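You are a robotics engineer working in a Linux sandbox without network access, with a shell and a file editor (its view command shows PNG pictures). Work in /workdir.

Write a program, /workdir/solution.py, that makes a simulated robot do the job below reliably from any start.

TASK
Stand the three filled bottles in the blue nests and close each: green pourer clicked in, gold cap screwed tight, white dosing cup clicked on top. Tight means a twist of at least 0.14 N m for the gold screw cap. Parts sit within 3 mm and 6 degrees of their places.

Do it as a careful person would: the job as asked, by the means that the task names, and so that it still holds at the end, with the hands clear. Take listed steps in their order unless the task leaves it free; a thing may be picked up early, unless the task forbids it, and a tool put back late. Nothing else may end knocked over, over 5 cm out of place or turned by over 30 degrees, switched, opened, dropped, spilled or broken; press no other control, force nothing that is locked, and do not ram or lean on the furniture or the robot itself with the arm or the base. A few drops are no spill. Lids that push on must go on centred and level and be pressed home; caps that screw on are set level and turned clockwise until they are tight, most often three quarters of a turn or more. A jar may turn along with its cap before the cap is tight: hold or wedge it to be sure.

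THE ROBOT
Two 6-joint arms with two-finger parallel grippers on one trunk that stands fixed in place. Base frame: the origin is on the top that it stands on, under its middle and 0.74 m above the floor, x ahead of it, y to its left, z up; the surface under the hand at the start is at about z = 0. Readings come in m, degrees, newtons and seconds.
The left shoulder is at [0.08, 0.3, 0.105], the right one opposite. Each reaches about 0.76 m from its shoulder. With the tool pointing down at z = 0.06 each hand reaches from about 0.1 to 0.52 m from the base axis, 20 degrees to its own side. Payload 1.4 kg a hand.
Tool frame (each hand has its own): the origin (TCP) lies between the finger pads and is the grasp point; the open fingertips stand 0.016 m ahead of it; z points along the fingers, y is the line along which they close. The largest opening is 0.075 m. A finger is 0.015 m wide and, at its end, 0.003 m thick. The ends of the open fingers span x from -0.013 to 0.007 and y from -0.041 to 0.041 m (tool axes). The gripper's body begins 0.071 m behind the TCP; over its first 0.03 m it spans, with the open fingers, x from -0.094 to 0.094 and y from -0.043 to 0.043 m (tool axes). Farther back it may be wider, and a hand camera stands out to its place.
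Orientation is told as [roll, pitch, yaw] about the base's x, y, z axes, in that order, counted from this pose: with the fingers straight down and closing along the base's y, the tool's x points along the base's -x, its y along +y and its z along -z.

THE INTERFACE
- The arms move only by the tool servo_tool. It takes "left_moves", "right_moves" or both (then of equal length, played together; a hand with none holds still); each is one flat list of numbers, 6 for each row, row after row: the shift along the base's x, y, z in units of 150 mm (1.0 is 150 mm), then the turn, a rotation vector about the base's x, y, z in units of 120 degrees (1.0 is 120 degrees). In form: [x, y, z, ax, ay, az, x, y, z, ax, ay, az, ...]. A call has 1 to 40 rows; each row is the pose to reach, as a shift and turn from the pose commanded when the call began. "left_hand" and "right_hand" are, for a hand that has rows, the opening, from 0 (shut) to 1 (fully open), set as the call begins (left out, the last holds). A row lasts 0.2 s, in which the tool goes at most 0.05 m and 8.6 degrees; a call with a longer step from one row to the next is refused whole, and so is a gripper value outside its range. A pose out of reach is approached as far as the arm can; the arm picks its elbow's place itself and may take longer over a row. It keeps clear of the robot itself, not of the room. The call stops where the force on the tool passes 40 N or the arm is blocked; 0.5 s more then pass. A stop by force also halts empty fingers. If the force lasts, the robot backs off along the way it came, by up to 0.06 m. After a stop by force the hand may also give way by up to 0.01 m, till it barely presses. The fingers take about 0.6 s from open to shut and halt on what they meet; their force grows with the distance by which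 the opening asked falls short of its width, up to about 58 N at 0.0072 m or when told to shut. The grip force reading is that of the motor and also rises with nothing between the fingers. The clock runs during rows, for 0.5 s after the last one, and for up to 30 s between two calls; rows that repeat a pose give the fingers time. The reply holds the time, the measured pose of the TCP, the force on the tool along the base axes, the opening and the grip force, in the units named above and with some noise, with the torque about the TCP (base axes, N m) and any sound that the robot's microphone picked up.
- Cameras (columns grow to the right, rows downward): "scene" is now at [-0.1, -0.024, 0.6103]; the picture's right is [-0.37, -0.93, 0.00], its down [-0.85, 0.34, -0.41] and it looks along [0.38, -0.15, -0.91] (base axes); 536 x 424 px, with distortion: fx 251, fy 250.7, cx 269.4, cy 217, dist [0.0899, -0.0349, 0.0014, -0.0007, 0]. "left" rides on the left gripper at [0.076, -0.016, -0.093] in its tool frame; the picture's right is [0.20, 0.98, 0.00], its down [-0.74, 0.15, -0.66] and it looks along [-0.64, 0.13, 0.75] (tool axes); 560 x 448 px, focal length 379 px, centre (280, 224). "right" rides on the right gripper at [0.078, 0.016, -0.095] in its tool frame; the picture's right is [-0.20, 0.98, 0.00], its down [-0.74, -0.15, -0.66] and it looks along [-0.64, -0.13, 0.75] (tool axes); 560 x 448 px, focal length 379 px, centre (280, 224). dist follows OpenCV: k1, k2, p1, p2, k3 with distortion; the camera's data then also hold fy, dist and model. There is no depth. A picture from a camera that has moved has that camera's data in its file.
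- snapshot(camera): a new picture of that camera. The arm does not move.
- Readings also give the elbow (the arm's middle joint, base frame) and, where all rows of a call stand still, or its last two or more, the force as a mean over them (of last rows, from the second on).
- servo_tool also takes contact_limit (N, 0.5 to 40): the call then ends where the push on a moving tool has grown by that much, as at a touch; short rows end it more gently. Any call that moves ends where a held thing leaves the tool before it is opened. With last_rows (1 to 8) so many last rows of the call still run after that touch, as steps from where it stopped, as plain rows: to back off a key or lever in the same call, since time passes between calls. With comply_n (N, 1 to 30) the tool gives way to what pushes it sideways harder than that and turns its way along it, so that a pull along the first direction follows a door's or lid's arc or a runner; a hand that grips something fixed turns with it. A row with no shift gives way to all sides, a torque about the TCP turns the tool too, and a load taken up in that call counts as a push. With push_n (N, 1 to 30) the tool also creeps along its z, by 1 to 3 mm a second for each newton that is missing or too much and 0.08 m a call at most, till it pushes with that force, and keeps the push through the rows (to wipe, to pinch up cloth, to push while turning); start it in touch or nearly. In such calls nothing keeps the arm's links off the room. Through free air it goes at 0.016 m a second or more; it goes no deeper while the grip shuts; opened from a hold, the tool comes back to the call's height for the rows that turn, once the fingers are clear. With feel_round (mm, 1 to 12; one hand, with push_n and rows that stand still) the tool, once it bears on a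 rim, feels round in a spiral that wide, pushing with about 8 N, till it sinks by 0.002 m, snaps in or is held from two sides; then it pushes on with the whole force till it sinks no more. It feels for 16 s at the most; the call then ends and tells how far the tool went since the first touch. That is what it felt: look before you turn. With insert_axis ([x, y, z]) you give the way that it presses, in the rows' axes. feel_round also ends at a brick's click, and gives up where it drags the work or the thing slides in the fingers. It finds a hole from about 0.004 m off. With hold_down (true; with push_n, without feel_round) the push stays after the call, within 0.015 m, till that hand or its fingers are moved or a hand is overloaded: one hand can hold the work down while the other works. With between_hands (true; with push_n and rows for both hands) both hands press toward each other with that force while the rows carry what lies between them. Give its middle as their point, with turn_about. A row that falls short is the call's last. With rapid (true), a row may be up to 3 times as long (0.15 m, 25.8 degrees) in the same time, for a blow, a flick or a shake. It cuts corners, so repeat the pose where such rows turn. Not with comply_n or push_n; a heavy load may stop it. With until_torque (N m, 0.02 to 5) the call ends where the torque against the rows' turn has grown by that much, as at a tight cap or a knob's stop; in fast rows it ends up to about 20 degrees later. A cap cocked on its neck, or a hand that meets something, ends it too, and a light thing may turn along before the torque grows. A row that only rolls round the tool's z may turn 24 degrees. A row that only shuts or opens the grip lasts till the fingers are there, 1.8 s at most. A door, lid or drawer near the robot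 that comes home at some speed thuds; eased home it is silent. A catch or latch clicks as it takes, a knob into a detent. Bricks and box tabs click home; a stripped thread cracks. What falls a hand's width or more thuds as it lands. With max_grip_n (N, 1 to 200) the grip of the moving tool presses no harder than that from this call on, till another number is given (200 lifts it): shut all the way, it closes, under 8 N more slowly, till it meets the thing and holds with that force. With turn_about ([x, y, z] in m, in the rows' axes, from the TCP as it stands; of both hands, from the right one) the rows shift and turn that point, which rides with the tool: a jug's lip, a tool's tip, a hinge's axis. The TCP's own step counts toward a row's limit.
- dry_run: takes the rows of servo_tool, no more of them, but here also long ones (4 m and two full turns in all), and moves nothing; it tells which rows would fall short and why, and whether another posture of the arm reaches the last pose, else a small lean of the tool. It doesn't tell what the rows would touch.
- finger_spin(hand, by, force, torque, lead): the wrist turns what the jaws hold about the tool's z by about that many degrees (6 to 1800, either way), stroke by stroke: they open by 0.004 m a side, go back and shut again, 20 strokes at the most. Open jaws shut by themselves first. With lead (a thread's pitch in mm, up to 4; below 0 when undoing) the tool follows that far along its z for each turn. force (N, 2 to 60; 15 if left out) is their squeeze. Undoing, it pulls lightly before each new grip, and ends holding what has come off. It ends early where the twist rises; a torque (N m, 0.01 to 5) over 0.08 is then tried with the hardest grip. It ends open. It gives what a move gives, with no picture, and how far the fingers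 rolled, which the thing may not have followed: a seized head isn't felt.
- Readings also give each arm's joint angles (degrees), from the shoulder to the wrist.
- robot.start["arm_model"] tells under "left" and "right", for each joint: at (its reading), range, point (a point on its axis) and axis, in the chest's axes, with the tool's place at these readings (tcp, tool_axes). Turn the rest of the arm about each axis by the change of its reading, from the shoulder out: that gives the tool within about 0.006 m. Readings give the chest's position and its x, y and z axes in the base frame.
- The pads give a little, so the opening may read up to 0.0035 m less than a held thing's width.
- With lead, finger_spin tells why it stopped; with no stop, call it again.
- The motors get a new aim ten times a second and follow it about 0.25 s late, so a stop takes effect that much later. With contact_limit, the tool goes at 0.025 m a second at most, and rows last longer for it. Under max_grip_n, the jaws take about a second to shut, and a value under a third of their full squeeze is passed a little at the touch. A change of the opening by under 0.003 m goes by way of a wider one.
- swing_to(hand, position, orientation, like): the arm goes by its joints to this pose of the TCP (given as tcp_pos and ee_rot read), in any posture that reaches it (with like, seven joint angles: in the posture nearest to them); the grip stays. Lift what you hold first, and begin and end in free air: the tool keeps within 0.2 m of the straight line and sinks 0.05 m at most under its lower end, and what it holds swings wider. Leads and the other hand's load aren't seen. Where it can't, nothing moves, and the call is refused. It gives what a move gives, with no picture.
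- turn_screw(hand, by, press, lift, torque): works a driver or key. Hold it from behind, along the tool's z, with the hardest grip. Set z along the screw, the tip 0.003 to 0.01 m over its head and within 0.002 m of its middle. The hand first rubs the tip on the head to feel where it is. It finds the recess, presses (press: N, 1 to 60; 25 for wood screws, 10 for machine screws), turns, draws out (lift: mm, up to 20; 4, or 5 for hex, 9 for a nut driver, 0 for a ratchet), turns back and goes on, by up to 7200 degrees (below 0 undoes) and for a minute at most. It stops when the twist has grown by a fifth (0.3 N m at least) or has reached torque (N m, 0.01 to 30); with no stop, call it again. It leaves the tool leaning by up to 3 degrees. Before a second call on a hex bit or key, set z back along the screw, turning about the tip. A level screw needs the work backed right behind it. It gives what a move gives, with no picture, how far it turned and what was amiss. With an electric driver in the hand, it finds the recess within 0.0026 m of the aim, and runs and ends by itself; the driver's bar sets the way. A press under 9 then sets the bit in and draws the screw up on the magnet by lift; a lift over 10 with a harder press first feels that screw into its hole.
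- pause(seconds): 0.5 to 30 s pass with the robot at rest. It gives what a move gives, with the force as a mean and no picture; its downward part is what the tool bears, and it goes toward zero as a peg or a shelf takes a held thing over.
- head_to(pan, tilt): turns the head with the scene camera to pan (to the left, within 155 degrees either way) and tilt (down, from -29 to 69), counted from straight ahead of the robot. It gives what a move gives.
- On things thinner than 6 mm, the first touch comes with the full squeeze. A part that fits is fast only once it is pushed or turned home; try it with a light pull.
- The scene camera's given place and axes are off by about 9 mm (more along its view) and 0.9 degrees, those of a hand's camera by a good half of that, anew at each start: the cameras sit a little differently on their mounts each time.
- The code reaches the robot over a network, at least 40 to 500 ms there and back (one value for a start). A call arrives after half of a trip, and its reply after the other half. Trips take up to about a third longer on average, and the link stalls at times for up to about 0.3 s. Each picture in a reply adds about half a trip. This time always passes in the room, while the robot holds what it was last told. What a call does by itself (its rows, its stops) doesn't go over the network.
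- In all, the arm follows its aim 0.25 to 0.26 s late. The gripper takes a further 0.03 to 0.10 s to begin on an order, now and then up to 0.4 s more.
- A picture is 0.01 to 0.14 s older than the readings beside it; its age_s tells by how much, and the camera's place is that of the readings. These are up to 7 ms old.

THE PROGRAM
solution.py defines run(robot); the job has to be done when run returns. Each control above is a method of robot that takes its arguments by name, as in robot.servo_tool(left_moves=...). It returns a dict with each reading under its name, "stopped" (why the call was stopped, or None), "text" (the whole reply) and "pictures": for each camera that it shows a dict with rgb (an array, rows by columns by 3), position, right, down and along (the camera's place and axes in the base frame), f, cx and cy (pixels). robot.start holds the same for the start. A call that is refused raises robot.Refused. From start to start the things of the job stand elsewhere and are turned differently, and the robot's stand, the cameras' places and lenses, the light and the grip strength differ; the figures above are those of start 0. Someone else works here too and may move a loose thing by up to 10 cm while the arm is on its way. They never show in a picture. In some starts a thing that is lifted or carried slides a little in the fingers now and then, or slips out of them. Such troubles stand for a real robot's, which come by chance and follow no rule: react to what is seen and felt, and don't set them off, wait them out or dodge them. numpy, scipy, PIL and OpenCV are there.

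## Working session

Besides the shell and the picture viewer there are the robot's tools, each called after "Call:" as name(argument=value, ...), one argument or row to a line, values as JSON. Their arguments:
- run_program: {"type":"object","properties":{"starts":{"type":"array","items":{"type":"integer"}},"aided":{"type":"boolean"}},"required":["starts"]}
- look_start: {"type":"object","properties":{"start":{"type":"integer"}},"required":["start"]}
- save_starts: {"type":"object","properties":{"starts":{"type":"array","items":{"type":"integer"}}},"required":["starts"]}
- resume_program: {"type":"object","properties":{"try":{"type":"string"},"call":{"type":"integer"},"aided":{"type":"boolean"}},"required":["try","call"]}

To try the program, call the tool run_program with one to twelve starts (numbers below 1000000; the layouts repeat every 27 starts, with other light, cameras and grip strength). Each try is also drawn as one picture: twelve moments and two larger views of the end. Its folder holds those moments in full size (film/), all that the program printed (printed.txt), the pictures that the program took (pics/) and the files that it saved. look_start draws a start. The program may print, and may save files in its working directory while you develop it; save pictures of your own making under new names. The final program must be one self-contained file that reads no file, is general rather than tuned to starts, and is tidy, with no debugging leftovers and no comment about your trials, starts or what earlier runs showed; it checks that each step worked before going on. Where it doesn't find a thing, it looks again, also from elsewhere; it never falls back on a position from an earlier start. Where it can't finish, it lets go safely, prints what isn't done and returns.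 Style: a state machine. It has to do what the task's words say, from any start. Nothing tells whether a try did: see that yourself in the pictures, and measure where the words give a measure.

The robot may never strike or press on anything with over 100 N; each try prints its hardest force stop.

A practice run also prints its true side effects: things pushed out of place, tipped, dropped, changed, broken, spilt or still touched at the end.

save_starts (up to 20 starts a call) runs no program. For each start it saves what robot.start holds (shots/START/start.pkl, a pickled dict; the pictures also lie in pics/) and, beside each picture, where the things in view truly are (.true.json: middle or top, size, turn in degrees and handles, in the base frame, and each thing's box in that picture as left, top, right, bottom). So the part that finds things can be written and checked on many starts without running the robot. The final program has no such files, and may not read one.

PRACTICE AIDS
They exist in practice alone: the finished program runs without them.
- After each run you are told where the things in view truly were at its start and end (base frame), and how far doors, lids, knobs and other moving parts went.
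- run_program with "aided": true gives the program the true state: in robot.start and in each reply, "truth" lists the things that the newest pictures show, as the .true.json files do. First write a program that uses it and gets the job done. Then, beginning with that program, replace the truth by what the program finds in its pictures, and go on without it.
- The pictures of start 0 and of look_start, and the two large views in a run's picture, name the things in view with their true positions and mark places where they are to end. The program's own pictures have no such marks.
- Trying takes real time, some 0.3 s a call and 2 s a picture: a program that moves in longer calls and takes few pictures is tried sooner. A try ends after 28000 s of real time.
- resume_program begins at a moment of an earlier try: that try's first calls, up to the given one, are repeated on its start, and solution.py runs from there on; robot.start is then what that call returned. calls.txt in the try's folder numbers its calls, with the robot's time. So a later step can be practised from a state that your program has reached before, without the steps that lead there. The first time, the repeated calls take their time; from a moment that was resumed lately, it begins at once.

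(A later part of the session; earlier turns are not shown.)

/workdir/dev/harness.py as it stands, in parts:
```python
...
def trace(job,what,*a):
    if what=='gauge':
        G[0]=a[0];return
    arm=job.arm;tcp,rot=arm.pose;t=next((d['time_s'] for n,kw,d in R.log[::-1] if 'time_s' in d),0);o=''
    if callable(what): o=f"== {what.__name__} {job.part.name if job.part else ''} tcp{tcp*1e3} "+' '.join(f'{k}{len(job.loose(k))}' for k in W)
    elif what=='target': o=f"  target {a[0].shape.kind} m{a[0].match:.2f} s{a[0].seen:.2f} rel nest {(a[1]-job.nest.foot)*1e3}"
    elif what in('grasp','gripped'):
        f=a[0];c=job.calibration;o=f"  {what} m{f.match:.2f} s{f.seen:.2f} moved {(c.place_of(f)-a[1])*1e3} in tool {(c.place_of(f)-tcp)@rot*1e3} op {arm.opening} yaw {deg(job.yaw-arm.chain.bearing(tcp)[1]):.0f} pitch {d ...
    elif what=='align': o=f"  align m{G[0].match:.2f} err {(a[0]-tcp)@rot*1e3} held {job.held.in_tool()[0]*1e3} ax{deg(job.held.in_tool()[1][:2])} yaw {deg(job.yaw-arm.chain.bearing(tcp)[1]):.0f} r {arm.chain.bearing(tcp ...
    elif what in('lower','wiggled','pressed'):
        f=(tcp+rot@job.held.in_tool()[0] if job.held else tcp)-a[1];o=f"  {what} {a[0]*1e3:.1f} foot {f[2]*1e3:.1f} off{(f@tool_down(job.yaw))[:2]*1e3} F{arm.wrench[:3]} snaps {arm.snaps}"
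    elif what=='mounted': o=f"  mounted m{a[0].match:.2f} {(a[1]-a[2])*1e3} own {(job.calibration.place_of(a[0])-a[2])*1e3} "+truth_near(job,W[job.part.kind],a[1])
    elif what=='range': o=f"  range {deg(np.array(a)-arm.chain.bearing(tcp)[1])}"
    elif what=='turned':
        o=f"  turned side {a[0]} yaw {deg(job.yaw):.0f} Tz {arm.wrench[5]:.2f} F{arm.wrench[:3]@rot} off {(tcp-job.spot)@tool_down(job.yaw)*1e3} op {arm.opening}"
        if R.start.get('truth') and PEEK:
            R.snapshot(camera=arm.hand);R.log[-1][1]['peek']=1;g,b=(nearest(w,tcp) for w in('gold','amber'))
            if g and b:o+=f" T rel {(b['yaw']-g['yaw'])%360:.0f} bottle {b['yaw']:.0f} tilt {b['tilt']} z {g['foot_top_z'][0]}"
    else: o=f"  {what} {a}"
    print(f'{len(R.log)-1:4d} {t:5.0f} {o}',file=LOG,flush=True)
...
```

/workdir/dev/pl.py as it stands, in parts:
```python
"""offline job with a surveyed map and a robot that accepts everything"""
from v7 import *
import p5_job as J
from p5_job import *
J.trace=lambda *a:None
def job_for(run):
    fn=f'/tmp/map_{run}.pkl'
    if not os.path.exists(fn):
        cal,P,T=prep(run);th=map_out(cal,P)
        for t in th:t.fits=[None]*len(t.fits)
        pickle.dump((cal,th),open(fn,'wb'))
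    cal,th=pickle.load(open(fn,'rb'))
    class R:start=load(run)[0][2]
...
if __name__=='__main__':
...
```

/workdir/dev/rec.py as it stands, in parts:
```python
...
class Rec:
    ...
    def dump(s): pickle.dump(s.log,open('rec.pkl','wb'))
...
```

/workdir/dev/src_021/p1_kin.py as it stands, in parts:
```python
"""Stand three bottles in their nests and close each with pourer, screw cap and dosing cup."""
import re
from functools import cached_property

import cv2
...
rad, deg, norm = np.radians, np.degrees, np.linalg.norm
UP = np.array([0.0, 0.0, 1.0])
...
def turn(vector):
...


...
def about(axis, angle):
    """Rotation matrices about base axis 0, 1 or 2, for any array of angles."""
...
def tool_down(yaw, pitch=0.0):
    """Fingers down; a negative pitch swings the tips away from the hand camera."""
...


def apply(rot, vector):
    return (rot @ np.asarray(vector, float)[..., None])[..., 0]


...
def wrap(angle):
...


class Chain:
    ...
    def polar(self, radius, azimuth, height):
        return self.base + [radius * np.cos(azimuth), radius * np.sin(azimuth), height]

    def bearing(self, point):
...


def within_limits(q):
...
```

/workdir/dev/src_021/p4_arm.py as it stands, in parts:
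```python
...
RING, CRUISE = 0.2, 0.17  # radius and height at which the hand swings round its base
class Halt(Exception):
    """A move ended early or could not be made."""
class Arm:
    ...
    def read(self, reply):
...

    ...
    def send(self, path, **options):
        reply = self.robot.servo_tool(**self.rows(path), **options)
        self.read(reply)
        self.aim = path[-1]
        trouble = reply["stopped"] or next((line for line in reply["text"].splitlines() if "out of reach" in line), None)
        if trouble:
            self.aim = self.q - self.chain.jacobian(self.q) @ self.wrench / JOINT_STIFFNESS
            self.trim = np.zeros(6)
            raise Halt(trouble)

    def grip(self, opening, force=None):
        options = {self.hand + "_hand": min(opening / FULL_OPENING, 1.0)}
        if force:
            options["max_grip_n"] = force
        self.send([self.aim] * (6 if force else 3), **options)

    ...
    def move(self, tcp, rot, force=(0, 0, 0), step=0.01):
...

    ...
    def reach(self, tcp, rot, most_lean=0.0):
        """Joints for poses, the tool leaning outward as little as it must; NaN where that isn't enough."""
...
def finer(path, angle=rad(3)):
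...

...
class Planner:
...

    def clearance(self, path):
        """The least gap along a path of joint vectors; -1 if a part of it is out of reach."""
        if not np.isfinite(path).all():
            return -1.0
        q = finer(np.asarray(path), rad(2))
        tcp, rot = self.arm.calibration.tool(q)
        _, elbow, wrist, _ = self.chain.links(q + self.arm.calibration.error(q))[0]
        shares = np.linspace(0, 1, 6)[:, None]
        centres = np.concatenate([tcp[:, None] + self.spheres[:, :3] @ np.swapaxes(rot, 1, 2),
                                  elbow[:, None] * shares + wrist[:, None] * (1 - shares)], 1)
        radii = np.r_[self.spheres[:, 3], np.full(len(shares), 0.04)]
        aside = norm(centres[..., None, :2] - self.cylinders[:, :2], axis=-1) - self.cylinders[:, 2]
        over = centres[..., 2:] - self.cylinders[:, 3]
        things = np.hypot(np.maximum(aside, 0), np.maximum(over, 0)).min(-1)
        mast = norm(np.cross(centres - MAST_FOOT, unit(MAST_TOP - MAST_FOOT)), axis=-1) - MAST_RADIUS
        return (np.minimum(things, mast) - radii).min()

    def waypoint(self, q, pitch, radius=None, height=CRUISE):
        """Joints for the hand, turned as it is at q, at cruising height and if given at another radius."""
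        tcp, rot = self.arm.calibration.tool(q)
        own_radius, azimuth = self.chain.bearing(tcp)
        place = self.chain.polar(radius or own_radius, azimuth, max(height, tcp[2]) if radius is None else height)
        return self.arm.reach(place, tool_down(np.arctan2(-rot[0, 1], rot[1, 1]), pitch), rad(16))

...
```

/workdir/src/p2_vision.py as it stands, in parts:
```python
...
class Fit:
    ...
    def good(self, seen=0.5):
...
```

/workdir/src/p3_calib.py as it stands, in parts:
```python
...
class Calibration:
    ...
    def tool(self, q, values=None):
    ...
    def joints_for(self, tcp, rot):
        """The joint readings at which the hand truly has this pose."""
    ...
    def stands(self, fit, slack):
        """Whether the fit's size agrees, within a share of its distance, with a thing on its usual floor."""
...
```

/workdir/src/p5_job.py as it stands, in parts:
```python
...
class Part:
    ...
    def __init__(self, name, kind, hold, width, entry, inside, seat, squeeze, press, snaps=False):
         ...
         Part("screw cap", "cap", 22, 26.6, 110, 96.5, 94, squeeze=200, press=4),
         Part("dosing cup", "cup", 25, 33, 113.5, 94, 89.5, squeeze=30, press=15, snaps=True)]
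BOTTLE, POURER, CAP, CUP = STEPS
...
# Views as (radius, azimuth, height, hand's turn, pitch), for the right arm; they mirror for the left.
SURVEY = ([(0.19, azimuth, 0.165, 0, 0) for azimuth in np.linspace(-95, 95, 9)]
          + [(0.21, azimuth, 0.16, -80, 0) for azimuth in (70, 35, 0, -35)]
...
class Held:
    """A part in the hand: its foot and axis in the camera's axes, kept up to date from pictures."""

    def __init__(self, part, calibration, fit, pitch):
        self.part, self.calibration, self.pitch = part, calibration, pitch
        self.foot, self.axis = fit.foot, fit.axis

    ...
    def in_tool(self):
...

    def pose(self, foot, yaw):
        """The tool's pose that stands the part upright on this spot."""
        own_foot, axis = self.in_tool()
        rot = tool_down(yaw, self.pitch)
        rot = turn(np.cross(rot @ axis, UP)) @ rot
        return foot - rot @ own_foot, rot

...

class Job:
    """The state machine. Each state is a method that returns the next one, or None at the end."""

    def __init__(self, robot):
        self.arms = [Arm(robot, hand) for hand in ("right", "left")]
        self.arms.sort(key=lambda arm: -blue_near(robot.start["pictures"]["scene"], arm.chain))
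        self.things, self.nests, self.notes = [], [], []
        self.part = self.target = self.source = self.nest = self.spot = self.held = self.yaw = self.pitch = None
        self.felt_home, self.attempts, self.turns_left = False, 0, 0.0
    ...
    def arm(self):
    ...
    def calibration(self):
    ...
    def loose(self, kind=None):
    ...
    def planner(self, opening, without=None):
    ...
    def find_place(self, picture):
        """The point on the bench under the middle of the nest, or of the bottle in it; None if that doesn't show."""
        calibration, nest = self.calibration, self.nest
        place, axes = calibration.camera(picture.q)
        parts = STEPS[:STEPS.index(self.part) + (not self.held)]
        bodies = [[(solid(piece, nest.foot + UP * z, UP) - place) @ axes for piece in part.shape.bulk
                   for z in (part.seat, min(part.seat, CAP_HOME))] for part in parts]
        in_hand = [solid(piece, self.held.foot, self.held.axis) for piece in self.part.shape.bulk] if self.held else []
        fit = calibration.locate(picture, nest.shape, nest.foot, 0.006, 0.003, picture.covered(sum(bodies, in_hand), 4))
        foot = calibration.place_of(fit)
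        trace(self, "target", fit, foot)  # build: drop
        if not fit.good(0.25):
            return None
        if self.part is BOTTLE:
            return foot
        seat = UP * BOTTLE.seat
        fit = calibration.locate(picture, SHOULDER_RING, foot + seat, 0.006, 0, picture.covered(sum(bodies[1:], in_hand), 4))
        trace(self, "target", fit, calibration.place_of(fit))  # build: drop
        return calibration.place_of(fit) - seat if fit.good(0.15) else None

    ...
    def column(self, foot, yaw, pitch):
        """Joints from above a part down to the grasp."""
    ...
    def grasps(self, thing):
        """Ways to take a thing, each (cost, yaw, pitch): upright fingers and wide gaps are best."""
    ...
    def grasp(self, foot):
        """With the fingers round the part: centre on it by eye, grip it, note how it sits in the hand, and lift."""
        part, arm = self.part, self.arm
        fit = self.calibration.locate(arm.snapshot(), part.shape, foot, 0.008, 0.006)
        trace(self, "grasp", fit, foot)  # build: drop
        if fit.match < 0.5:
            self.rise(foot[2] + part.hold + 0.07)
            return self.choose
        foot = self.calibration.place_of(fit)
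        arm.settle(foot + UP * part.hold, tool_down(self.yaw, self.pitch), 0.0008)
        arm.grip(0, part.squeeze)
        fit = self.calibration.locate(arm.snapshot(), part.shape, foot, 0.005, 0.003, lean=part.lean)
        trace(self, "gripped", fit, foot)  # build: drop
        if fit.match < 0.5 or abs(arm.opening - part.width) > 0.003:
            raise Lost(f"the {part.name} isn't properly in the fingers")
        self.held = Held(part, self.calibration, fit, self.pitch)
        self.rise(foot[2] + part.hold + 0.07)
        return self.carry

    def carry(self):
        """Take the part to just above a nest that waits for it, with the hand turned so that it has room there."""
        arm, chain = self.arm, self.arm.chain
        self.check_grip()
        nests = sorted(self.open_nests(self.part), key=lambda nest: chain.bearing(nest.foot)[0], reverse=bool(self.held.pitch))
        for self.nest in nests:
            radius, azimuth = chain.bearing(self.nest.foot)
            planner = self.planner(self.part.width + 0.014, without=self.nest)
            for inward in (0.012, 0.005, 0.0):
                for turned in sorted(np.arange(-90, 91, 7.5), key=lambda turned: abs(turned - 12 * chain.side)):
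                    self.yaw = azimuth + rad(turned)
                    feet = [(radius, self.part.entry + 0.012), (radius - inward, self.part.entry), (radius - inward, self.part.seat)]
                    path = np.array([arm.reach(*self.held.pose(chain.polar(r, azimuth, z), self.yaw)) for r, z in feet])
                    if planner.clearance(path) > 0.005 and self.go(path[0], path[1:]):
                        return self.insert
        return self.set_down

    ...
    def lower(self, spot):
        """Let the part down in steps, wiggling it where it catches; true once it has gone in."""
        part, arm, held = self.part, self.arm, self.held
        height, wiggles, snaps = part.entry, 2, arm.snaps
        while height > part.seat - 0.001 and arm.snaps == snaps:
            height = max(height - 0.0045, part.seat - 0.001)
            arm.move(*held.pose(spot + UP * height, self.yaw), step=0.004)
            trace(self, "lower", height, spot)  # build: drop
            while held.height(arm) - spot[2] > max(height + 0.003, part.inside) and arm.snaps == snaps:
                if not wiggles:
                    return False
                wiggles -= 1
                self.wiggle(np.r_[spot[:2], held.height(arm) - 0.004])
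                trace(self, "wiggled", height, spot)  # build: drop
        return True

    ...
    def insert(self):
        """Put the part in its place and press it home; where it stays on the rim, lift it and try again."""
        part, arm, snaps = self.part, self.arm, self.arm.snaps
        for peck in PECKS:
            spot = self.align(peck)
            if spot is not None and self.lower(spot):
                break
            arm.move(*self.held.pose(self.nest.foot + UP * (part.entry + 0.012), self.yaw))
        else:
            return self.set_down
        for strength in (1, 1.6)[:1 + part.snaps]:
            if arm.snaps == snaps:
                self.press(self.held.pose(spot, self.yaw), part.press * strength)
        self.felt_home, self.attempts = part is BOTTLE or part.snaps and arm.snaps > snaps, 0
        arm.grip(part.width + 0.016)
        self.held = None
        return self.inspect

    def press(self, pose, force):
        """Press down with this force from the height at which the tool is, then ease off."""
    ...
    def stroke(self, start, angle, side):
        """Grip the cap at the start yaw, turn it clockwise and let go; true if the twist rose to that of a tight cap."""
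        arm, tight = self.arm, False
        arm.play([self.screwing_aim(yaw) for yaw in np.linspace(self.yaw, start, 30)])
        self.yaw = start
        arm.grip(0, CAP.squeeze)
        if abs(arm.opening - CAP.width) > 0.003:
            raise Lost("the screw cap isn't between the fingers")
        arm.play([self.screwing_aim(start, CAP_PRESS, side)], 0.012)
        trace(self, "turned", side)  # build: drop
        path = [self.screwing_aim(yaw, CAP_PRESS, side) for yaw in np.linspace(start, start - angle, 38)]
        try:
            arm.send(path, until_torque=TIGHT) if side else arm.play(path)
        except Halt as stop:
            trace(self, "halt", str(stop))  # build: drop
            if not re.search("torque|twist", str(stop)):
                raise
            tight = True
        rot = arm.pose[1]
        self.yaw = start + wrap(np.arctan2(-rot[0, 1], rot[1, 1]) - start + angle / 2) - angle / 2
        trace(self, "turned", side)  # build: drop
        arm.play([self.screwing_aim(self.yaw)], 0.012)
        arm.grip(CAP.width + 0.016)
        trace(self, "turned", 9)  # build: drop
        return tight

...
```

View /workdir/dev/m0.png

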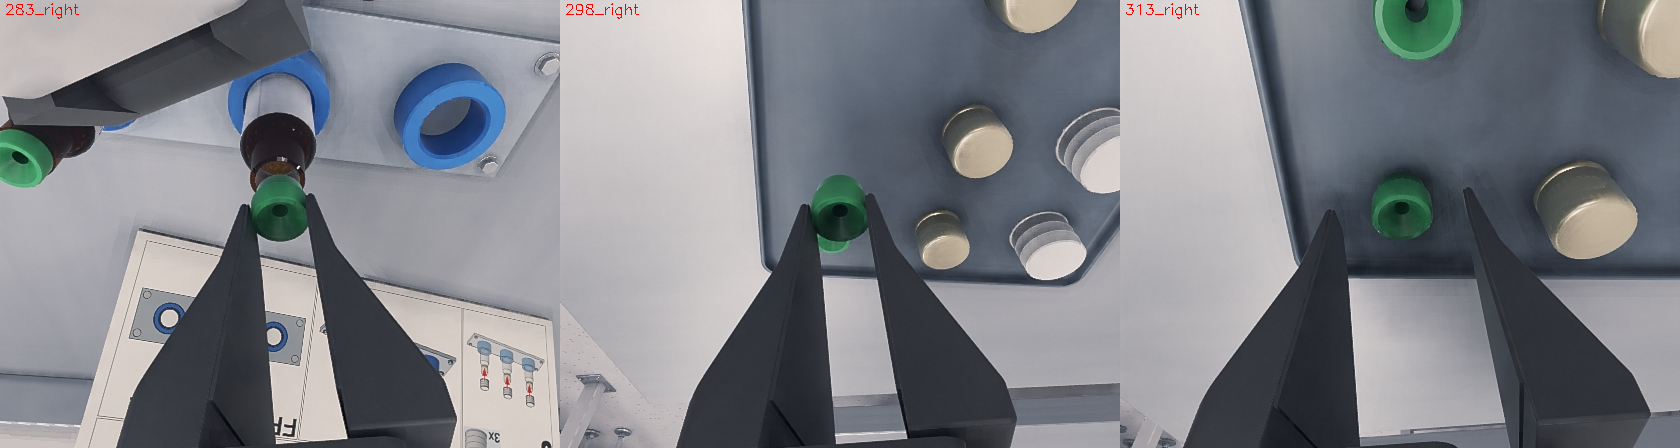

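```bash
cd /workdir && python - <<'EOF'
s=open('src/p4_arm.py').read()
def rep(a,b,new):
    global s
    i=s.index(a);j=s.index(b,i) if b else len(s);s=s[:i]+new+s[j:]
rep('        trouble = reply["stopped"]','    def grip(','''        if reply["stopped"] or "out of reach" in reply["text"]:
            short = norm(self.chain.pose(self.q)[0] - self.chain.pose(self.aim)[0])
            self.aim, self.trim = self.q, np.zeros(6)
            if reply["stopped"] or short > 0.012:
                raise Halt(reply["stopped"] or "a pose is out of reach")

''')
rep('    def clearance(self, path):','        tcp, rot = self.arm.calibration.tool(q)','''    def clearance(self, path):
        """The least gap along a path of joint vectors; -1 if a part of it is out of reach."""
        return self.gaps(finer(np.asarray(path), rad(2))).min() if np.isfinite(path).all() else -1.0

    def gaps(self, q):
''')
s=s.replace('return (np.minimum(things, mast) - radii).min()','return (np.minimum(things, mast) - radii).min(-1)')
rep('    def waypoint(self',None,'''    def waypoints(self, ends, pitch):
        """Joints of places at about cruising height: all round the arm's base, and in a fan out to each end."""
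        spots = list(product((0.15, 0.18, RING, 0.24), rad(np.arange(-135, 136, 15)), [CRUISE], rad([-90, -45, 0, 45, 90])))
        for tcp, rot in zip(*self.arm.calibration.tool(ends)):
            radius, azimuth = self.chain.bearing(tcp)
            turns = [wrap(yaw_of(rot) - azimuth), *rad([-90, 0, 90])]
            radii = [radius, radius + 0.02] + list(np.arange(RING, radius - 0.02, 0.04))
            spots += product(radii, azimuth + rad(np.arange(-30, 31, 10)), (CRUISE, CRUISE - 0.025), turns)
        radius, azimuth, height, turned = np.array(spots).T
        q = self.arm.reach(self.chain.polar(radius, azimuth, height), tool_down(azimuth + turned, pitch), rad(16))
        return q[np.isfinite(q[:, 0])]

    def route(self, goal, pitch=0.0):
        """Joint vectors that lead from where the arm is to the goal's, with as much room as there is; or None."""
        ends = np.array([self.arm.q, goal])
        nodes = np.vstack([ends, self.waypoints(ends, pitch)])
        gaps = self.gaps(nodes)
        for wanted in (0.016, 0.005):
            usable = (gaps > wanted) | (np.arange(len(nodes)) < 2)
            way = self.shortest(nodes[usable], np.minimum(gaps[usable] - 0.003, wanted))
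            if way is not None:
                return way
        return None

    def shortest(self, nodes, needed):
        """A* from node 0 to node 1. Long swings are made near the base, where nothing tall and unmapped stands."""
        places = self.arm.calibration.tool(nodes)[0]
        radius, azimuth = self.chain.bearing(places)

        def effort(a):
            return norm(places - places[a], axis=1) + 0.04 * np.abs(nodes[:, 5] - nodes[a, 5])

        ahead, came, queue = 1.8 * effort(1), {}, [(0.0, 0.0, 0, 0)]
        for _ in range(1500):
            while queue and queue[0][3] in came:
                heapq.heappop(queue)
            if not queue:
                break
            _, spent, before, node = heapq.heappop(queue)
            if node and self.clearance(nodes[[before, node]]) < min(needed[before], needed[node]):
                continue
            came[node] = before
            if node == 1:
                way = [1]
                while came[way[0]]:
                    way.insert(0, came[way[0]])
                return nodes[way]
            outer = np.maximum(radius, radius[node])
            low = np.maximum(CRUISE - 0.02 - np.minimum(places[:, 2], places[node, 2]), 0)
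            cost = spent + effort(node) + 0.03 + 25 * low * norm((places - places[node])[:, :2], axis=1)
            for other in np.flatnonzero((outer < 0.245) | (outer * np.abs(azimuth - azimuth[node]) < 0.12)):
                if other not in came:
                    heapq.heappush(queue, (cost[other] + ahead[other], cost[other], node, other))
        return None
''')
open('src/p4_arm.py','w').write(s)

s=open('src/p1_kin.py').read()
s=s.replace('import re\nfrom functools import cached_property\n','import heapq\nimport re\nfrom functools import cached_property\nfrom itertools import product\n')
s=s.replace('def apply(rot','''def yaw_of(rot):
    return np.arctan2(-rot[0, 1], rot[1, 1])


def apply(rot''')
s=s.replace('return self.base + [radius * np.cos(azimuth), radius * np.sin(azimuth), height]','return self.base + np.stack([radius * np.cos(azimuth), radius * np.sin(azimuth), height], -1)')
open('src/p1_kin.py','w').write(s)

s=open('src/p5_job.py').read()
s=s.replace('''        rot = arm.pose[1]
        self.yaw = start + wrap(np.arctan2(-rot[0, 1], rot[1, 1]) - start + angle / 2) - angle / 2
''','''        self.yaw = start + wrap(yaw_of(arm.pose[1]) - start + angle / 2) - angle / 2
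''')
s=s.replace('''    def __init__(self, part, calibration, fit, pitch):
        self.part, self.calibration, self.pitch = part, calibration, pitch
''','''    def __init__(self, part, arm, fit, pitch):
        self.part, self.arm, self.calibration, self.pitch = part, arm, arm.calibration, pitch
''').replace('Held(part, self.calibration, fit','Held(part, arm, fit')
rep('    def pose(self, foot, yaw):','class Job','''    def pose(self, foot, yaw, most_lean=rad(6)):
        """The tool's pose that stands the part on this spot: upright, or leaning as little as the wrist allows."""
        own_foot, axis = self.in_tool()
        upright = tool_down(yaw, self.pitch)
        upright = turn(np.cross(upright @ axis, UP)) @ upright
        hinge = about(2, self.arm.chain.bearing(foot)[1])[:, 1]
        rots = turn(-np.outer(np.linspace(0, most_lean, 13), hinge)) @ upright
        places = foot - rots @ own_foot
        best = np.argmax(within_limits(self.calibration.joints_for(places, rots)))
        return places[best], rots[best]

    @property
    def height(self):
        tcp, rot = self.arm.pose
        return (tcp + rot @ self.in_tool()[0])[2]


''')
s=s.replace('held.height(arm)','held.height')
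s=s.replace('''                    path = np.array([arm.reach(*self.held.pose(chain.polar(r, azimuth, z), self.yaw)) for r, z in feet])
''','''                    path = np.array([arm.reach(*self.held.pose(chain.polar(r, azimuth, z), self.yaw, rad(lean)))
                                     for r, z, lean in feet])
''').replace('feet = [(radius, self.part.entry + 0.012), (radius - inward, self.part.entry), (radius - inward, self.part.seat)]',
'feet = [(radius, self.part.entry + 0.012, 12), (radius, self.part.entry + 0.003, 6), (radius - inward, self.part.entry, 12),\n                            (radius - inward, self.part.seat, 3)]')
s=s.replace('''arm.move(*self.held.pose(self.nest.foot + UP * (part.entry + 0.012), self.yaw))''','''arm.move(*self.held.pose(self.nest.foot + UP * (part.entry + 0.012), self.yaw, rad(12)))''')
s=s.replace('self.press(self.held.pose(spot, self.yaw)','self.press(self.held.pose(spot + UP * part.seat, self.yaw)')
s=s.replace('''        if not fit.good(0.25):
            return None
        if self.part is BOTTLE:
            return foot
        seat = UP * BOTTLE.seat
''','''        seen = fit.match * fit.seen > 0.25
        if self.part is BOTTLE:
            return foot if seen else None
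        foot, seat = foot if seen else nest.foot, UP * BOTTLE.seat
''').replace('if fit.good(0.15) else None','if fit.match * fit.seen > 0.17 else None')
s=s.replace('"cup", 25, 33,','"cup", 22, 33,')
s=s.replace('(0.19, azimuth, 0.165, 0, 0) for','(0.19, azimuth, 0.165, 0, 0) for')
open('src/p5_job.py','w').write(s)
s=open('dev/harness.py').read()
s=s.replace('job.held.height(arm)','job.held.height').replace("    if callable(what): o=","    if callable(what) and what.__name__=='choose':R.dump()\n    if callable(what): o=")
open('dev/harness.py','w').write(s)
EOF
cd dev; cat > g4.py <<'EOF'
from pl import *
for run in('018_start15','019_start16','019_start5','019_start22'):
    j=job_for(run);j.part=BOTTLE;ch=j.arm.chain;j.arm.q=j.arm.reach(j.nests[1].foot+UP*.13,tool_down(ch.bearing(j.nests[1].foot)[1]))
    for t in j.loose('bottle'):
        W=j.grasps(t);r,az=ch.bearing(t.foot)
        for c,y,p in sorted(W)[:2]:
            t0=time.time();pl=j.planner(.06);w=pl.route(j.column(t.foot,y,p)[0]);o=''
            for q in (w if w is not None else []):
                tcp,rot=j.calibration.tool(q);a,b=ch.bearing(tcp);o+=f' ({a*100:.0f},{deg(b):.0f},{tcp[2]*100:.0f},{deg(wrap(yaw_of(rot)-b)):.0f})'
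            print(run,t.foot[:2],f't{time.time()-t0:.1f}',o,w is not None and round(pl.clearance(np.vstack([j.arm.q,w])),3))
EOF
OMP_NUM_THREADS=1 python g4.py
```

```text
018_start15 [ 0.16 -0.02] t0.0  (20,61,14,0) (28,71,14,0) (30,71,12,0) 0.019
018_start15 [ 0.16 -0.02] t0.0  (20,61,14,-15) (28,71,14,-15) (30,71,12,-15) 0.019
018_start15 [-0.06 -0.09] t0.0  (20,121,14,60) (24,121,13,60) 0.016
018_start15 [-0.06 -0.09] t0.0  (15,105,17,45) (24,121,13,45) 0.005
018_start15 [0.04 0.13] t0.1  (24,72,14,-75) (36,82,17,-75) (43,92,12,-75) 0.014
018_start15 [0.04 0.13] t0.1  (24,72,14,-90) (36,82,15,-90) (43,92,15,-90) (43,92,12,-90) 0.019
019_start16 [0.14 0.02] t0.0  (20,-64,15,0) (29,-74,15,0) (29,-74,13,0) 0.019
019_start16 [0.14 0.02] t0.0  (20,-64,15,-15) (29,-74,15,-15) (29,-74,13,-15) 0.019
019_start16 [0.32 0.  ] t0.0  (28,-49,15,0) (39,-49,15,0) (39,-49,12,0) 0.019
019_start16 [0.32 0.  ] t0.0  (28,-49,15,-15) (39,-49,15,-15) (39,-49,12,-15) 0.019
019_start16 [ 0.03 -0.09] t0.1  (24,-84,15,0) (32,-84,15,0) (39,-94,13,-15) 0.017
019_start16 [ 0.03 -0.09] t0.0  (24,-84,15,-30) (32,-84,15,-30) (39,-94,13,-30) 0.017
019_start5 [ 0.22 -0.05] t0.0  (24,48,15,0) (30,58,12,0) 0.019
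019_start5 [ 0.22 -0.05] t0.0  (24,48,15,-15) (30,58,12,-15) 0.019
019_start5 [0.19 0.1 ] t0.0  (24,62,15,0) (40,72,15,0) (42,72,12,0) 0.019
019_start5 [0.19 0.1 ] t0.0  (24,62,15,-15) (40,72,15,-15) (42,72,12,-15) 0.018
019_start5 [ 0.06 -0.07] t0.0  (20,79,14,0) (23,89,12,0) 0.019
019_start5 [ 0.06 -0.07] t0.0  (23,89,12,-75) 0.017
019_start22 [ 0.16 -0.01] t0.0  (24,60,14,0) (30,70,13,0) 0.019
019_start22 [ 0.16 -0.01] t0.0  (24,60,14,-15) (30,70,13,-15) 0.019
019_start22 [0.29 0.15] t0.0  (36,52,15,-30) (44,62,15,-29) (51,62,12,-30) 0.019
019_start22 [0.29 0.15] t0.0  (36,52,15,-15) (44,62,15,-15) (51,62,12,-15) 0.02
019_start22 [0.29 0.05] t0.0  (32,47,15,0) (42,57,15,0) (42,57,12,0) 0.019
019_start22 [0.29 0.05] t0.0  (32,47,15,-15) (42,57,15,-15) (42,57,12,-15) 0.019
```

```bash
cd /workdir; ls; wc -l src/*.py; cat solution.py
```

```text
dev
pics
runs
shots
solution.py
src
start0
  121 src/p1_kin.py
  287 src/p2_vision.py
  203 src/p3_calib.py
  230 src/p4_arm.py
  609 src/p5_job.py
 1450 total
import sys;sys.path[:0]=['/workdir/dev']
import harness
harness.PEEK=True
run=harness.run
```

```bash
cd /workdir; cat src/p1_kin.py src/p4_arm.py
```

```text
"""Stand three bottles in their nests and close each with pourer, screw cap and dosing cup."""
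import heapq
import re
from functools import cached_property
from itertools import product

import cv2
import numpy as np
from scipy.optimize import least_squares
from scipy.spatial.transform import Rotation

rad, deg, norm = np.radians, np.degrees, np.linalg.norm
UP = np.array([0.0, 0.0, 1.0])


# ---------------------------------------------------------------- arm geometry
# Joint vectors are (azimuth, shoulder, elbow, wrist pitch, wrist yaw, roll), alike for both arms.

TOOL_DOWN = np.diag([-1.0, 1.0, -1.0])
SHOULDER, UPPER_ARM, FOREARM, WRIST_LINK = (0.02, 0.105), 0.264, (0.245, 0.06), 0.074
WRIST_TO_TCP = np.array([0.044, 0.0, 0.1662])
JOINT_LOW, JOINT_HIGH = rad([-145, -86, -86, -176, -86, -115]), rad([145, 116, 83, -3, 86, 115])
JOINT_STIFFNESS = np.array([80.0, 80.0, 80.0, 10.0, 10.0, 10.0])


def turn(vector):
    return Rotation.from_rotvec(vector).as_matrix()


def turn_between(new, old):
    return Rotation.from_matrix(new @ np.swapaxes(old, -1, -2)).as_rotvec()


def about(axis, angle):
    """Rotation matrices about base axis 0, 1 or 2, for any array of angles."""
    angle = np.asarray(angle, float)
    i, j = (axis + 1) % 3, (axis + 2) % 3
    out = np.zeros(angle.shape + (3, 3))
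    out[..., axis, axis] = 1
    out[..., i, i] = out[..., j, j] = np.cos(angle)
    out[..., j, i] = np.sin(angle)
    out[..., i, j] = -np.sin(angle)
    return out


def tool_down(yaw, pitch=0.0):
    """Fingers down; a negative pitch swings the tips away from the hand camera."""
    return about(2, yaw) @ about(1, pitch) @ TOOL_DOWN


def yaw_of(rot):
    return np.arctan2(-rot[0, 1], rot[1, 1])


def apply(rot, vector):
    return (rot @ np.asarray(vector, float)[..., None])[..., 0]


def unit(vector):
    return vector / norm(vector, axis=-1, keepdims=True)


def wrap(angle):
    return (angle + np.pi) % (2 * np.pi) - np.pi


class Chain:
    """Kinematics of one arm; all methods take single poses or arrays of them."""

    def __init__(self, hand):
        self.side = 1 if hand == "left" else -1
        self.base = np.array([0.06, 0.3 * self.side, 0.0])

    def links(self, q):
        """Shoulder, elbow, wrist pitch joint, wrist centre, and the frames of the links after them."""
        swing = about(2, q[..., 0])
        frames = [swing @ about(1, q[..., 1:n].sum(-1)) for n in (2, 3, 4)]
        frames.append(frames[2] @ about(0, q[..., 4]) @ about(2, q[..., 5]) @ TOOL_DOWN)
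        points = [self.base + swing @ [SHOULDER[0], 0, SHOULDER[1]]]
        for frame, link in zip(frames, ([0, 0, UPPER_ARM], [FOREARM[0], 0, FOREARM[1]], [0, 0, -WRIST_LINK])):
            points.append(points[-1] + frame @ link)
        return points, frames

    def pose(self, q):
        points, frames = self.links(q)
        return points[3] + frames[3] @ WRIST_TO_TCP, frames[3]

    def joints(self, position, rot):
        """Inverse kinematics; NaN where the arm is too short."""
        wrist = position - rot @ WRIST_TO_TCP - self.base
        azimuth = np.arctan2(wrist[..., 1], wrist[..., 0])
        local = about(2, -azimuth) @ rot @ TOOL_DOWN
        pitch = np.arctan2(local[..., 0, 2], local[..., 2, 2])
        yaw = -np.arcsin(np.clip(local[..., 1, 2], -1, 1))
        roll = np.arctan2(local[..., 1, 0], local[..., 1, 1])
        out = np.hypot(wrist[..., 0], wrist[..., 1]) + WRIST_LINK * np.sin(pitch) - SHOULDER[0]
        up = wrist[..., 2] + WRIST_LINK * np.cos(pitch) - SHOULDER[1]
        fore = np.hypot(*FOREARM)
        cosine = (out ** 2 + up ** 2 - UPPER_ARM ** 2 - fore ** 2) / (2 * UPPER_ARM * fore)
        bend = np.arccos(np.where(np.abs(cosine) <= 1, cosine, np.nan))
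        shoulder = np.arctan2(out, up) - np.arctan2(fore * np.sin(bend), UPPER_ARM + fore * np.cos(bend))
        elbow = bend - np.arctan2(*FOREARM)
        return np.stack([azimuth, shoulder, elbow, pitch - shoulder - elbow, yaw, roll], -1)

    def jacobian(self, q):
        """Rows: the TCP's shift and turn for a unit turn of each joint."""
        points, frames = self.links(q)
        tcp = points[3] + frames[3] @ WRIST_TO_TCP
        axes = np.array([UP] + [frames[0][:, 1]] * 3 + [frames[2][:, 0], -frames[3][:, 2]])
        return np.c_[np.cross(axes, tcp - np.array([self.base] + points + points[3:])), axes]

    def polar(self, radius, azimuth, height):
        return self.base + np.stack([radius * np.cos(azimuth), radius * np.sin(azimuth), height], -1)

    def bearing(self, point):
        offset = np.asarray(point)[..., :2] - self.base[:2]
        return norm(offset, axis=-1), np.arctan2(offset[..., 1], offset[..., 0])


def within_limits(q):
    return np.all((q >= JOINT_LOW) & (q <= JOINT_HIGH), axis=-1)
from p3_calib import *  # build: drop


# ---------------------------------------------------------------- moving

FULL_OPENING = 0.075
RING, CRUISE = 0.2, 0.17  # radius and height at which the hand swings round its base


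class Halt(Exception):
    """A move ended early or could not be made."""


class Arm:
    """One arm. Poses are true ones, as the calibration has them; joint vectors are the motors' readings."""

    def __init__(self, robot, hand):
        self.robot, self.hand, self.chain = robot, hand, Chain(hand)
        self.calibration = Calibration(self.chain, hand, robot.start)
        self.snaps = 0
        self.read(robot.start)
        self.aim, self.trim = self.q, np.zeros(6)

    def read(self, reply):
        self.q = self.chain.joints(*read_pose(reply, self.hand))
        self.opening = reply[self.hand + "_opening"]
        self.wrench = np.r_[reply[self.hand + "_wrist_force"], reply[self.hand + "_wrist_torque"]]
        self.snaps += len(re.findall(r"heard:.*(?:snap|click)", reply.get("text", "")))

    @property
    def pose(self):
        return self.calibration.tool(self.q)

    def snapshot(self):
        data = self.robot.snapshot(camera=self.hand)["pictures"][self.hand]
        picture = Picture(data)
        picture.q = self.calibration.joints_of(data)
        self.calibration.hide_fingers(picture, self.opening)
        return picture

    def rows(self, path):
        (start, facing), (places, rots) = self.chain.pose(self.aim), self.chain.pose(np.asarray(path))
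        rows = np.c_[(places - start) / 0.15, turn_between(rots, facing) / rad(120)]
        return {self.hand + "_moves": rows.ravel().tolist()}

    def paced(self, path, step, angle):
        """How many steps of this length or angle each point of a path of joint vectors lies from its start."""
        places, rots = self.chain.pose(path)
        turns = norm(turn_between(rots[1:], rots[:-1]), axis=1)
        return np.r_[0, np.cumsum(np.maximum(norm(np.diff(places, axis=0), axis=1) / step, turns / angle) + 1e-9)]

    def play(self, path, step=0.03):
        """Go through the joint vectors, easing in and out, at most step metres a row."""
        path = finer(np.vstack([self.aim, path]))
        if not np.isfinite(path).all():
            raise Halt("a pose is out of reach")
        marks = self.paced(path, step, rad(8))
        pieces = int(marks[-1] / 25) + 1
        ease = np.linspace(0, 1, int(1.5 * marks[-1] / pieces) + 2)[1:]
        for piece in range(pieces):
            rows = along(path, marks, (piece + ease ** 2 * (3 - 2 * ease)) * marks[-1] / pieces)
            self.send(np.vstack([rows, rows[-1]]))

    def send(self, path, **options):
        reply = self.robot.servo_tool(**self.rows(path), **options)
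        self.read(reply)
        self.aim = path[-1]
        if reply["stopped"] or "out of reach" in reply["text"]:
            short = norm(self.chain.pose(self.q)[0] - self.chain.pose(self.aim)[0])
            self.aim, self.trim = self.q, np.zeros(6)
            if reply["stopped"] or short > 0.012:
                raise Halt(reply["stopped"] or "a pose is out of reach")

    def grip(self, opening, force=None):
        options = {self.hand + "_hand": min(opening / FULL_OPENING, 1.0)}
        if force:
            options["max_grip_n"] = force
        self.send([self.aim] * (6 if force else 3), **options)

    def first_short(self, path):
        """The index of the first of at most 40 joint vectors that the robot would not reach, or None."""
        try:
            text = self.robot.dry_run(**self.rows(path))["text"]
        except self.robot.Refused:
            return 0
        short = re.search(r"fall short: rows? (\d+)", text)
        return int(short[1]) - 1 if short else None

    def accepts(self, path):
        path = finer(np.vstack([self.aim, path]))
        marks = self.paced(path, 0.04, rad(20))
        return self.first_short(along(path, marks, np.linspace(0, marks[-1], min(int(marks[-1]) + 3, 41))[1:])) is None

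    def travel(self, legs, step=0.03):
        """Play free moves; where the arm comes to rest then tells what it has really been told."""
        self.trim = np.zeros(6)
        for leg in legs:
            self.play(leg, step)
            self.aim = self.aim + 0.3 * (self.q - self.aim)

    def loaded(self, tcp, rot, force):
        """The aim at which the soft joints hold the tool in this pose and press with this force."""
        q = self.calibration.joints_for(tcp, rot)
        return q + self.trim + self.chain.jacobian(q)[:, :3] @ force / JOINT_STIFFNESS

    def move(self, tcp, rot, force=(0, 0, 0), step=0.01):
        self.play([self.loaded(tcp, rot, force)], step)

    def settle(self, tcp, rot, tolerance=0.0005):
        """Move to a pose in free air, and trim the aim until the readings agree with it."""
        self.move(tcp, rot)
        for _ in range(3):
            if norm((self.pose[0] - tcp) * [1, 1, 0.5]) < tolerance:
                return
            self.correct(tcp, rot)
            self.move(tcp, rot)

    def correct(self, tcp, rot):
        self.trim = np.clip(self.trim + self.calibration.joints_for(tcp, rot) - self.q, -rad(2), rad(2))

    def reach(self, tcp, rot, most_lean=0.0):
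        """Joints for poses, the tool leaning outward as little as it must; NaN where that isn't enough."""
        tcp, rot = np.asarray(tcp), np.asarray(rot)
        swing = about(2, self.chain.bearing(tcp)[1])
        best = np.full(np.broadcast_shapes(tcp.shape[:-1], rot.shape[:-2]) + (6,), np.nan)
        for lean in np.arange(most_lean, -1e-9, -rad(2)):
            q = self.calibration.joints_for(tcp, swing @ about(1, -lean) @ np.swapaxes(swing, -1, -2) @ rot)
            best = np.where(within_limits(q)[..., None], q, best)
        return best


def finer(path, angle=rad(3)):
    counts = np.nan_to_num(np.abs(np.diff(path, axis=0)).max(1) / angle).astype(int) + 1
    return np.vstack([path[:1]] + [np.linspace(a, b, n + 1)[1:] for a, b, n in zip(path, path[1:], counts)])


def along(path, marks, wanted):
    return np.stack([np.interp(wanted, marks, joint) for joint in path.T], -1)


# ---------------------------------------------------------------- keeping clear

# Spheres (x, y, z, radius) in tool axes; for the fingers, y counts from the pad's face.
FINGER_SPHERES = np.array([(1, 2, 11, 6), (-1, 3, -4, 9), (-8, 7, -24, 15), (-17, 12, -52, 22)]) * 1e-3
HAND_SPHERES = np.array([(x, y, -96, 25) for x in (-70, -35, 0, 35, 70) for y in (-19, 19)]
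                        + [(78, 0, -130, 40), (-44, 0, -130, 45), (-44, 0, -170, 45)]) * 1e-3
MAST_FOOT, MAST_TOP, MAST_RADIUS = np.zeros(3), np.array([-0.1, 0.0, 0.6]), 0.033


class Planner:
    """Finds ways for an arm among upright cylinders, each (x, y, radius, top), and past the robot's mast."""

    def __init__(self, arm, cylinders, opening, load=()):
        self.arm, self.chain = arm, arm.chain
        fixed = [(0, 0, 0.048, 0.06), (*(self.chain.base[:2] * [1, -1]), 0.07, 0.45)]
        self.cylinders = np.array(list(cylinders) + fixed)
        fingers = [(FINGER_SPHERES + [0, opening / 2, 0, 0]) * [1, side, 1, 1] for side in (1, -1)]
        self.spheres = np.vstack([*fingers, HAND_SPHERES, np.reshape(load, (-1, 4))])

    def clearance(self, path):
        """The least gap along a path of joint vectors; -1 if a part of it is out of reach."""
        return self.gaps(finer(np.asarray(path), rad(2))).min() if np.isfinite(path).all() else -1.0

    def gaps(self, q):
        tcp, rot = self.arm.calibration.tool(q)
        _, elbow, wrist, _ = self.chain.links(q + self.arm.calibration.error(q))[0]
        shares = np.linspace(0, 1, 6)[:, None]
        centres = np.concatenate([tcp[:, None] + self.spheres[:, :3] @ np.swapaxes(rot, 1, 2),
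                                  elbow[:, None] * shares + wrist[:, None] * (1 - shares)], 1)
        radii = np.r_[self.spheres[:, 3], np.full(len(shares), 0.04)]
        aside = norm(centres[..., None, :2] - self.cylinders[:, :2], axis=-1) - self.cylinders[:, 2]
        over = centres[..., 2:] - self.cylinders[:, 3]
        things = np.hypot(np.maximum(aside, 0), np.maximum(over, 0)).min(-1)
        mast = norm(np.cross(centres - MAST_FOOT, unit(MAST_TOP - MAST_FOOT)), axis=-1) - MAST_RADIUS
        return (np.minimum(things, mast) - radii).min(-1)

    def waypoints(self, ends, pitch):
        """Joints of places at about cruising height: all round the arm's base, and in a fan out to each end."""
        spots = list(product((0.15, 0.18, RING, 0.24), rad(np.arange(-135, 136, 15)), [CRUISE], rad([-90, -45, 0, 45, 90])))
        for tcp, rot in zip(*self.arm.calibration.tool(ends)):
            radius, azimuth = self.chain.bearing(tcp)
            turns = [wrap(yaw_of(rot) - azimuth), *rad([-90, 0, 90])]
            radii = [radius, radius + 0.02] + list(np.arange(RING, radius - 0.02, 0.04))
            spots += product(radii, azimuth + rad(np.arange(-30, 31, 10)), (CRUISE, CRUISE - 0.025), turns)
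        radius, azimuth, height, turned = np.array(spots).T
        q = self.arm.reach(self.chain.polar(radius, azimuth, height), tool_down(azimuth + turned, pitch), rad(16))
        return q[np.isfinite(q[:, 0])]

    def route(self, goal, pitch=0.0):
        """Joint vectors that lead from where the arm is to the goal's, with as much room as there is; or None."""
        ends = np.array([self.arm.q, goal])
        nodes = np.vstack([ends, self.waypoints(ends, pitch)])
        gaps = self.gaps(nodes)
        for wanted in (0.016, 0.005):
            usable = (gaps > wanted) | (np.arange(len(nodes)) < 2)
            way = self.shortest(nodes[usable], np.minimum(gaps[usable] - 0.003, wanted))
            if way is not None:
                return way
        return None

    def shortest(self, nodes, needed):
        """A* from node 0 to node 1. Long swings are made near the base, where nothing tall and unmapped stands."""
        places = self.arm.calibration.tool(nodes)[0]
        radius, azimuth = self.chain.bearing(places)

        def effort(a):
            return norm(places - places[a], axis=1) + 0.04 * np.abs(nodes[:, 5] - nodes[a, 5])

        ahead, came, queue = 1.8 * effort(1), {}, [(0.0, 0.0, 0, 0)]
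        for _ in range(1500):
            while queue and queue[0][3] in came:
                heapq.heappop(queue)
            if not queue:
                break
            _, spent, before, node = heapq.heappop(queue)
            if node and self.clearance(nodes[[before, node]]) < min(needed[before], needed[node]):
                continue
            came[node] = before
            if node == 1:
                way = [1]
                while came[way[0]]:
                    way.insert(0, came[way[0]])
                return nodes[way]
            outer = np.maximum(radius, radius[node])
            low = np.maximum(CRUISE - 0.02 - np.minimum(places[:, 2], places[node, 2]), 0)
            cost = spent + effort(node) + 0.03 + 25 * low * norm((places - places[node])[:, :2], axis=1)
            for other in np.flatnonzero((outer < 0.245) | (outer * np.abs(azimuth - azimuth[node]) < 0.12)):
                if other not in came:
                    heapq.heappush(queue, (cost[other] + ahead[other], cost[other], node, other))
        return None
```

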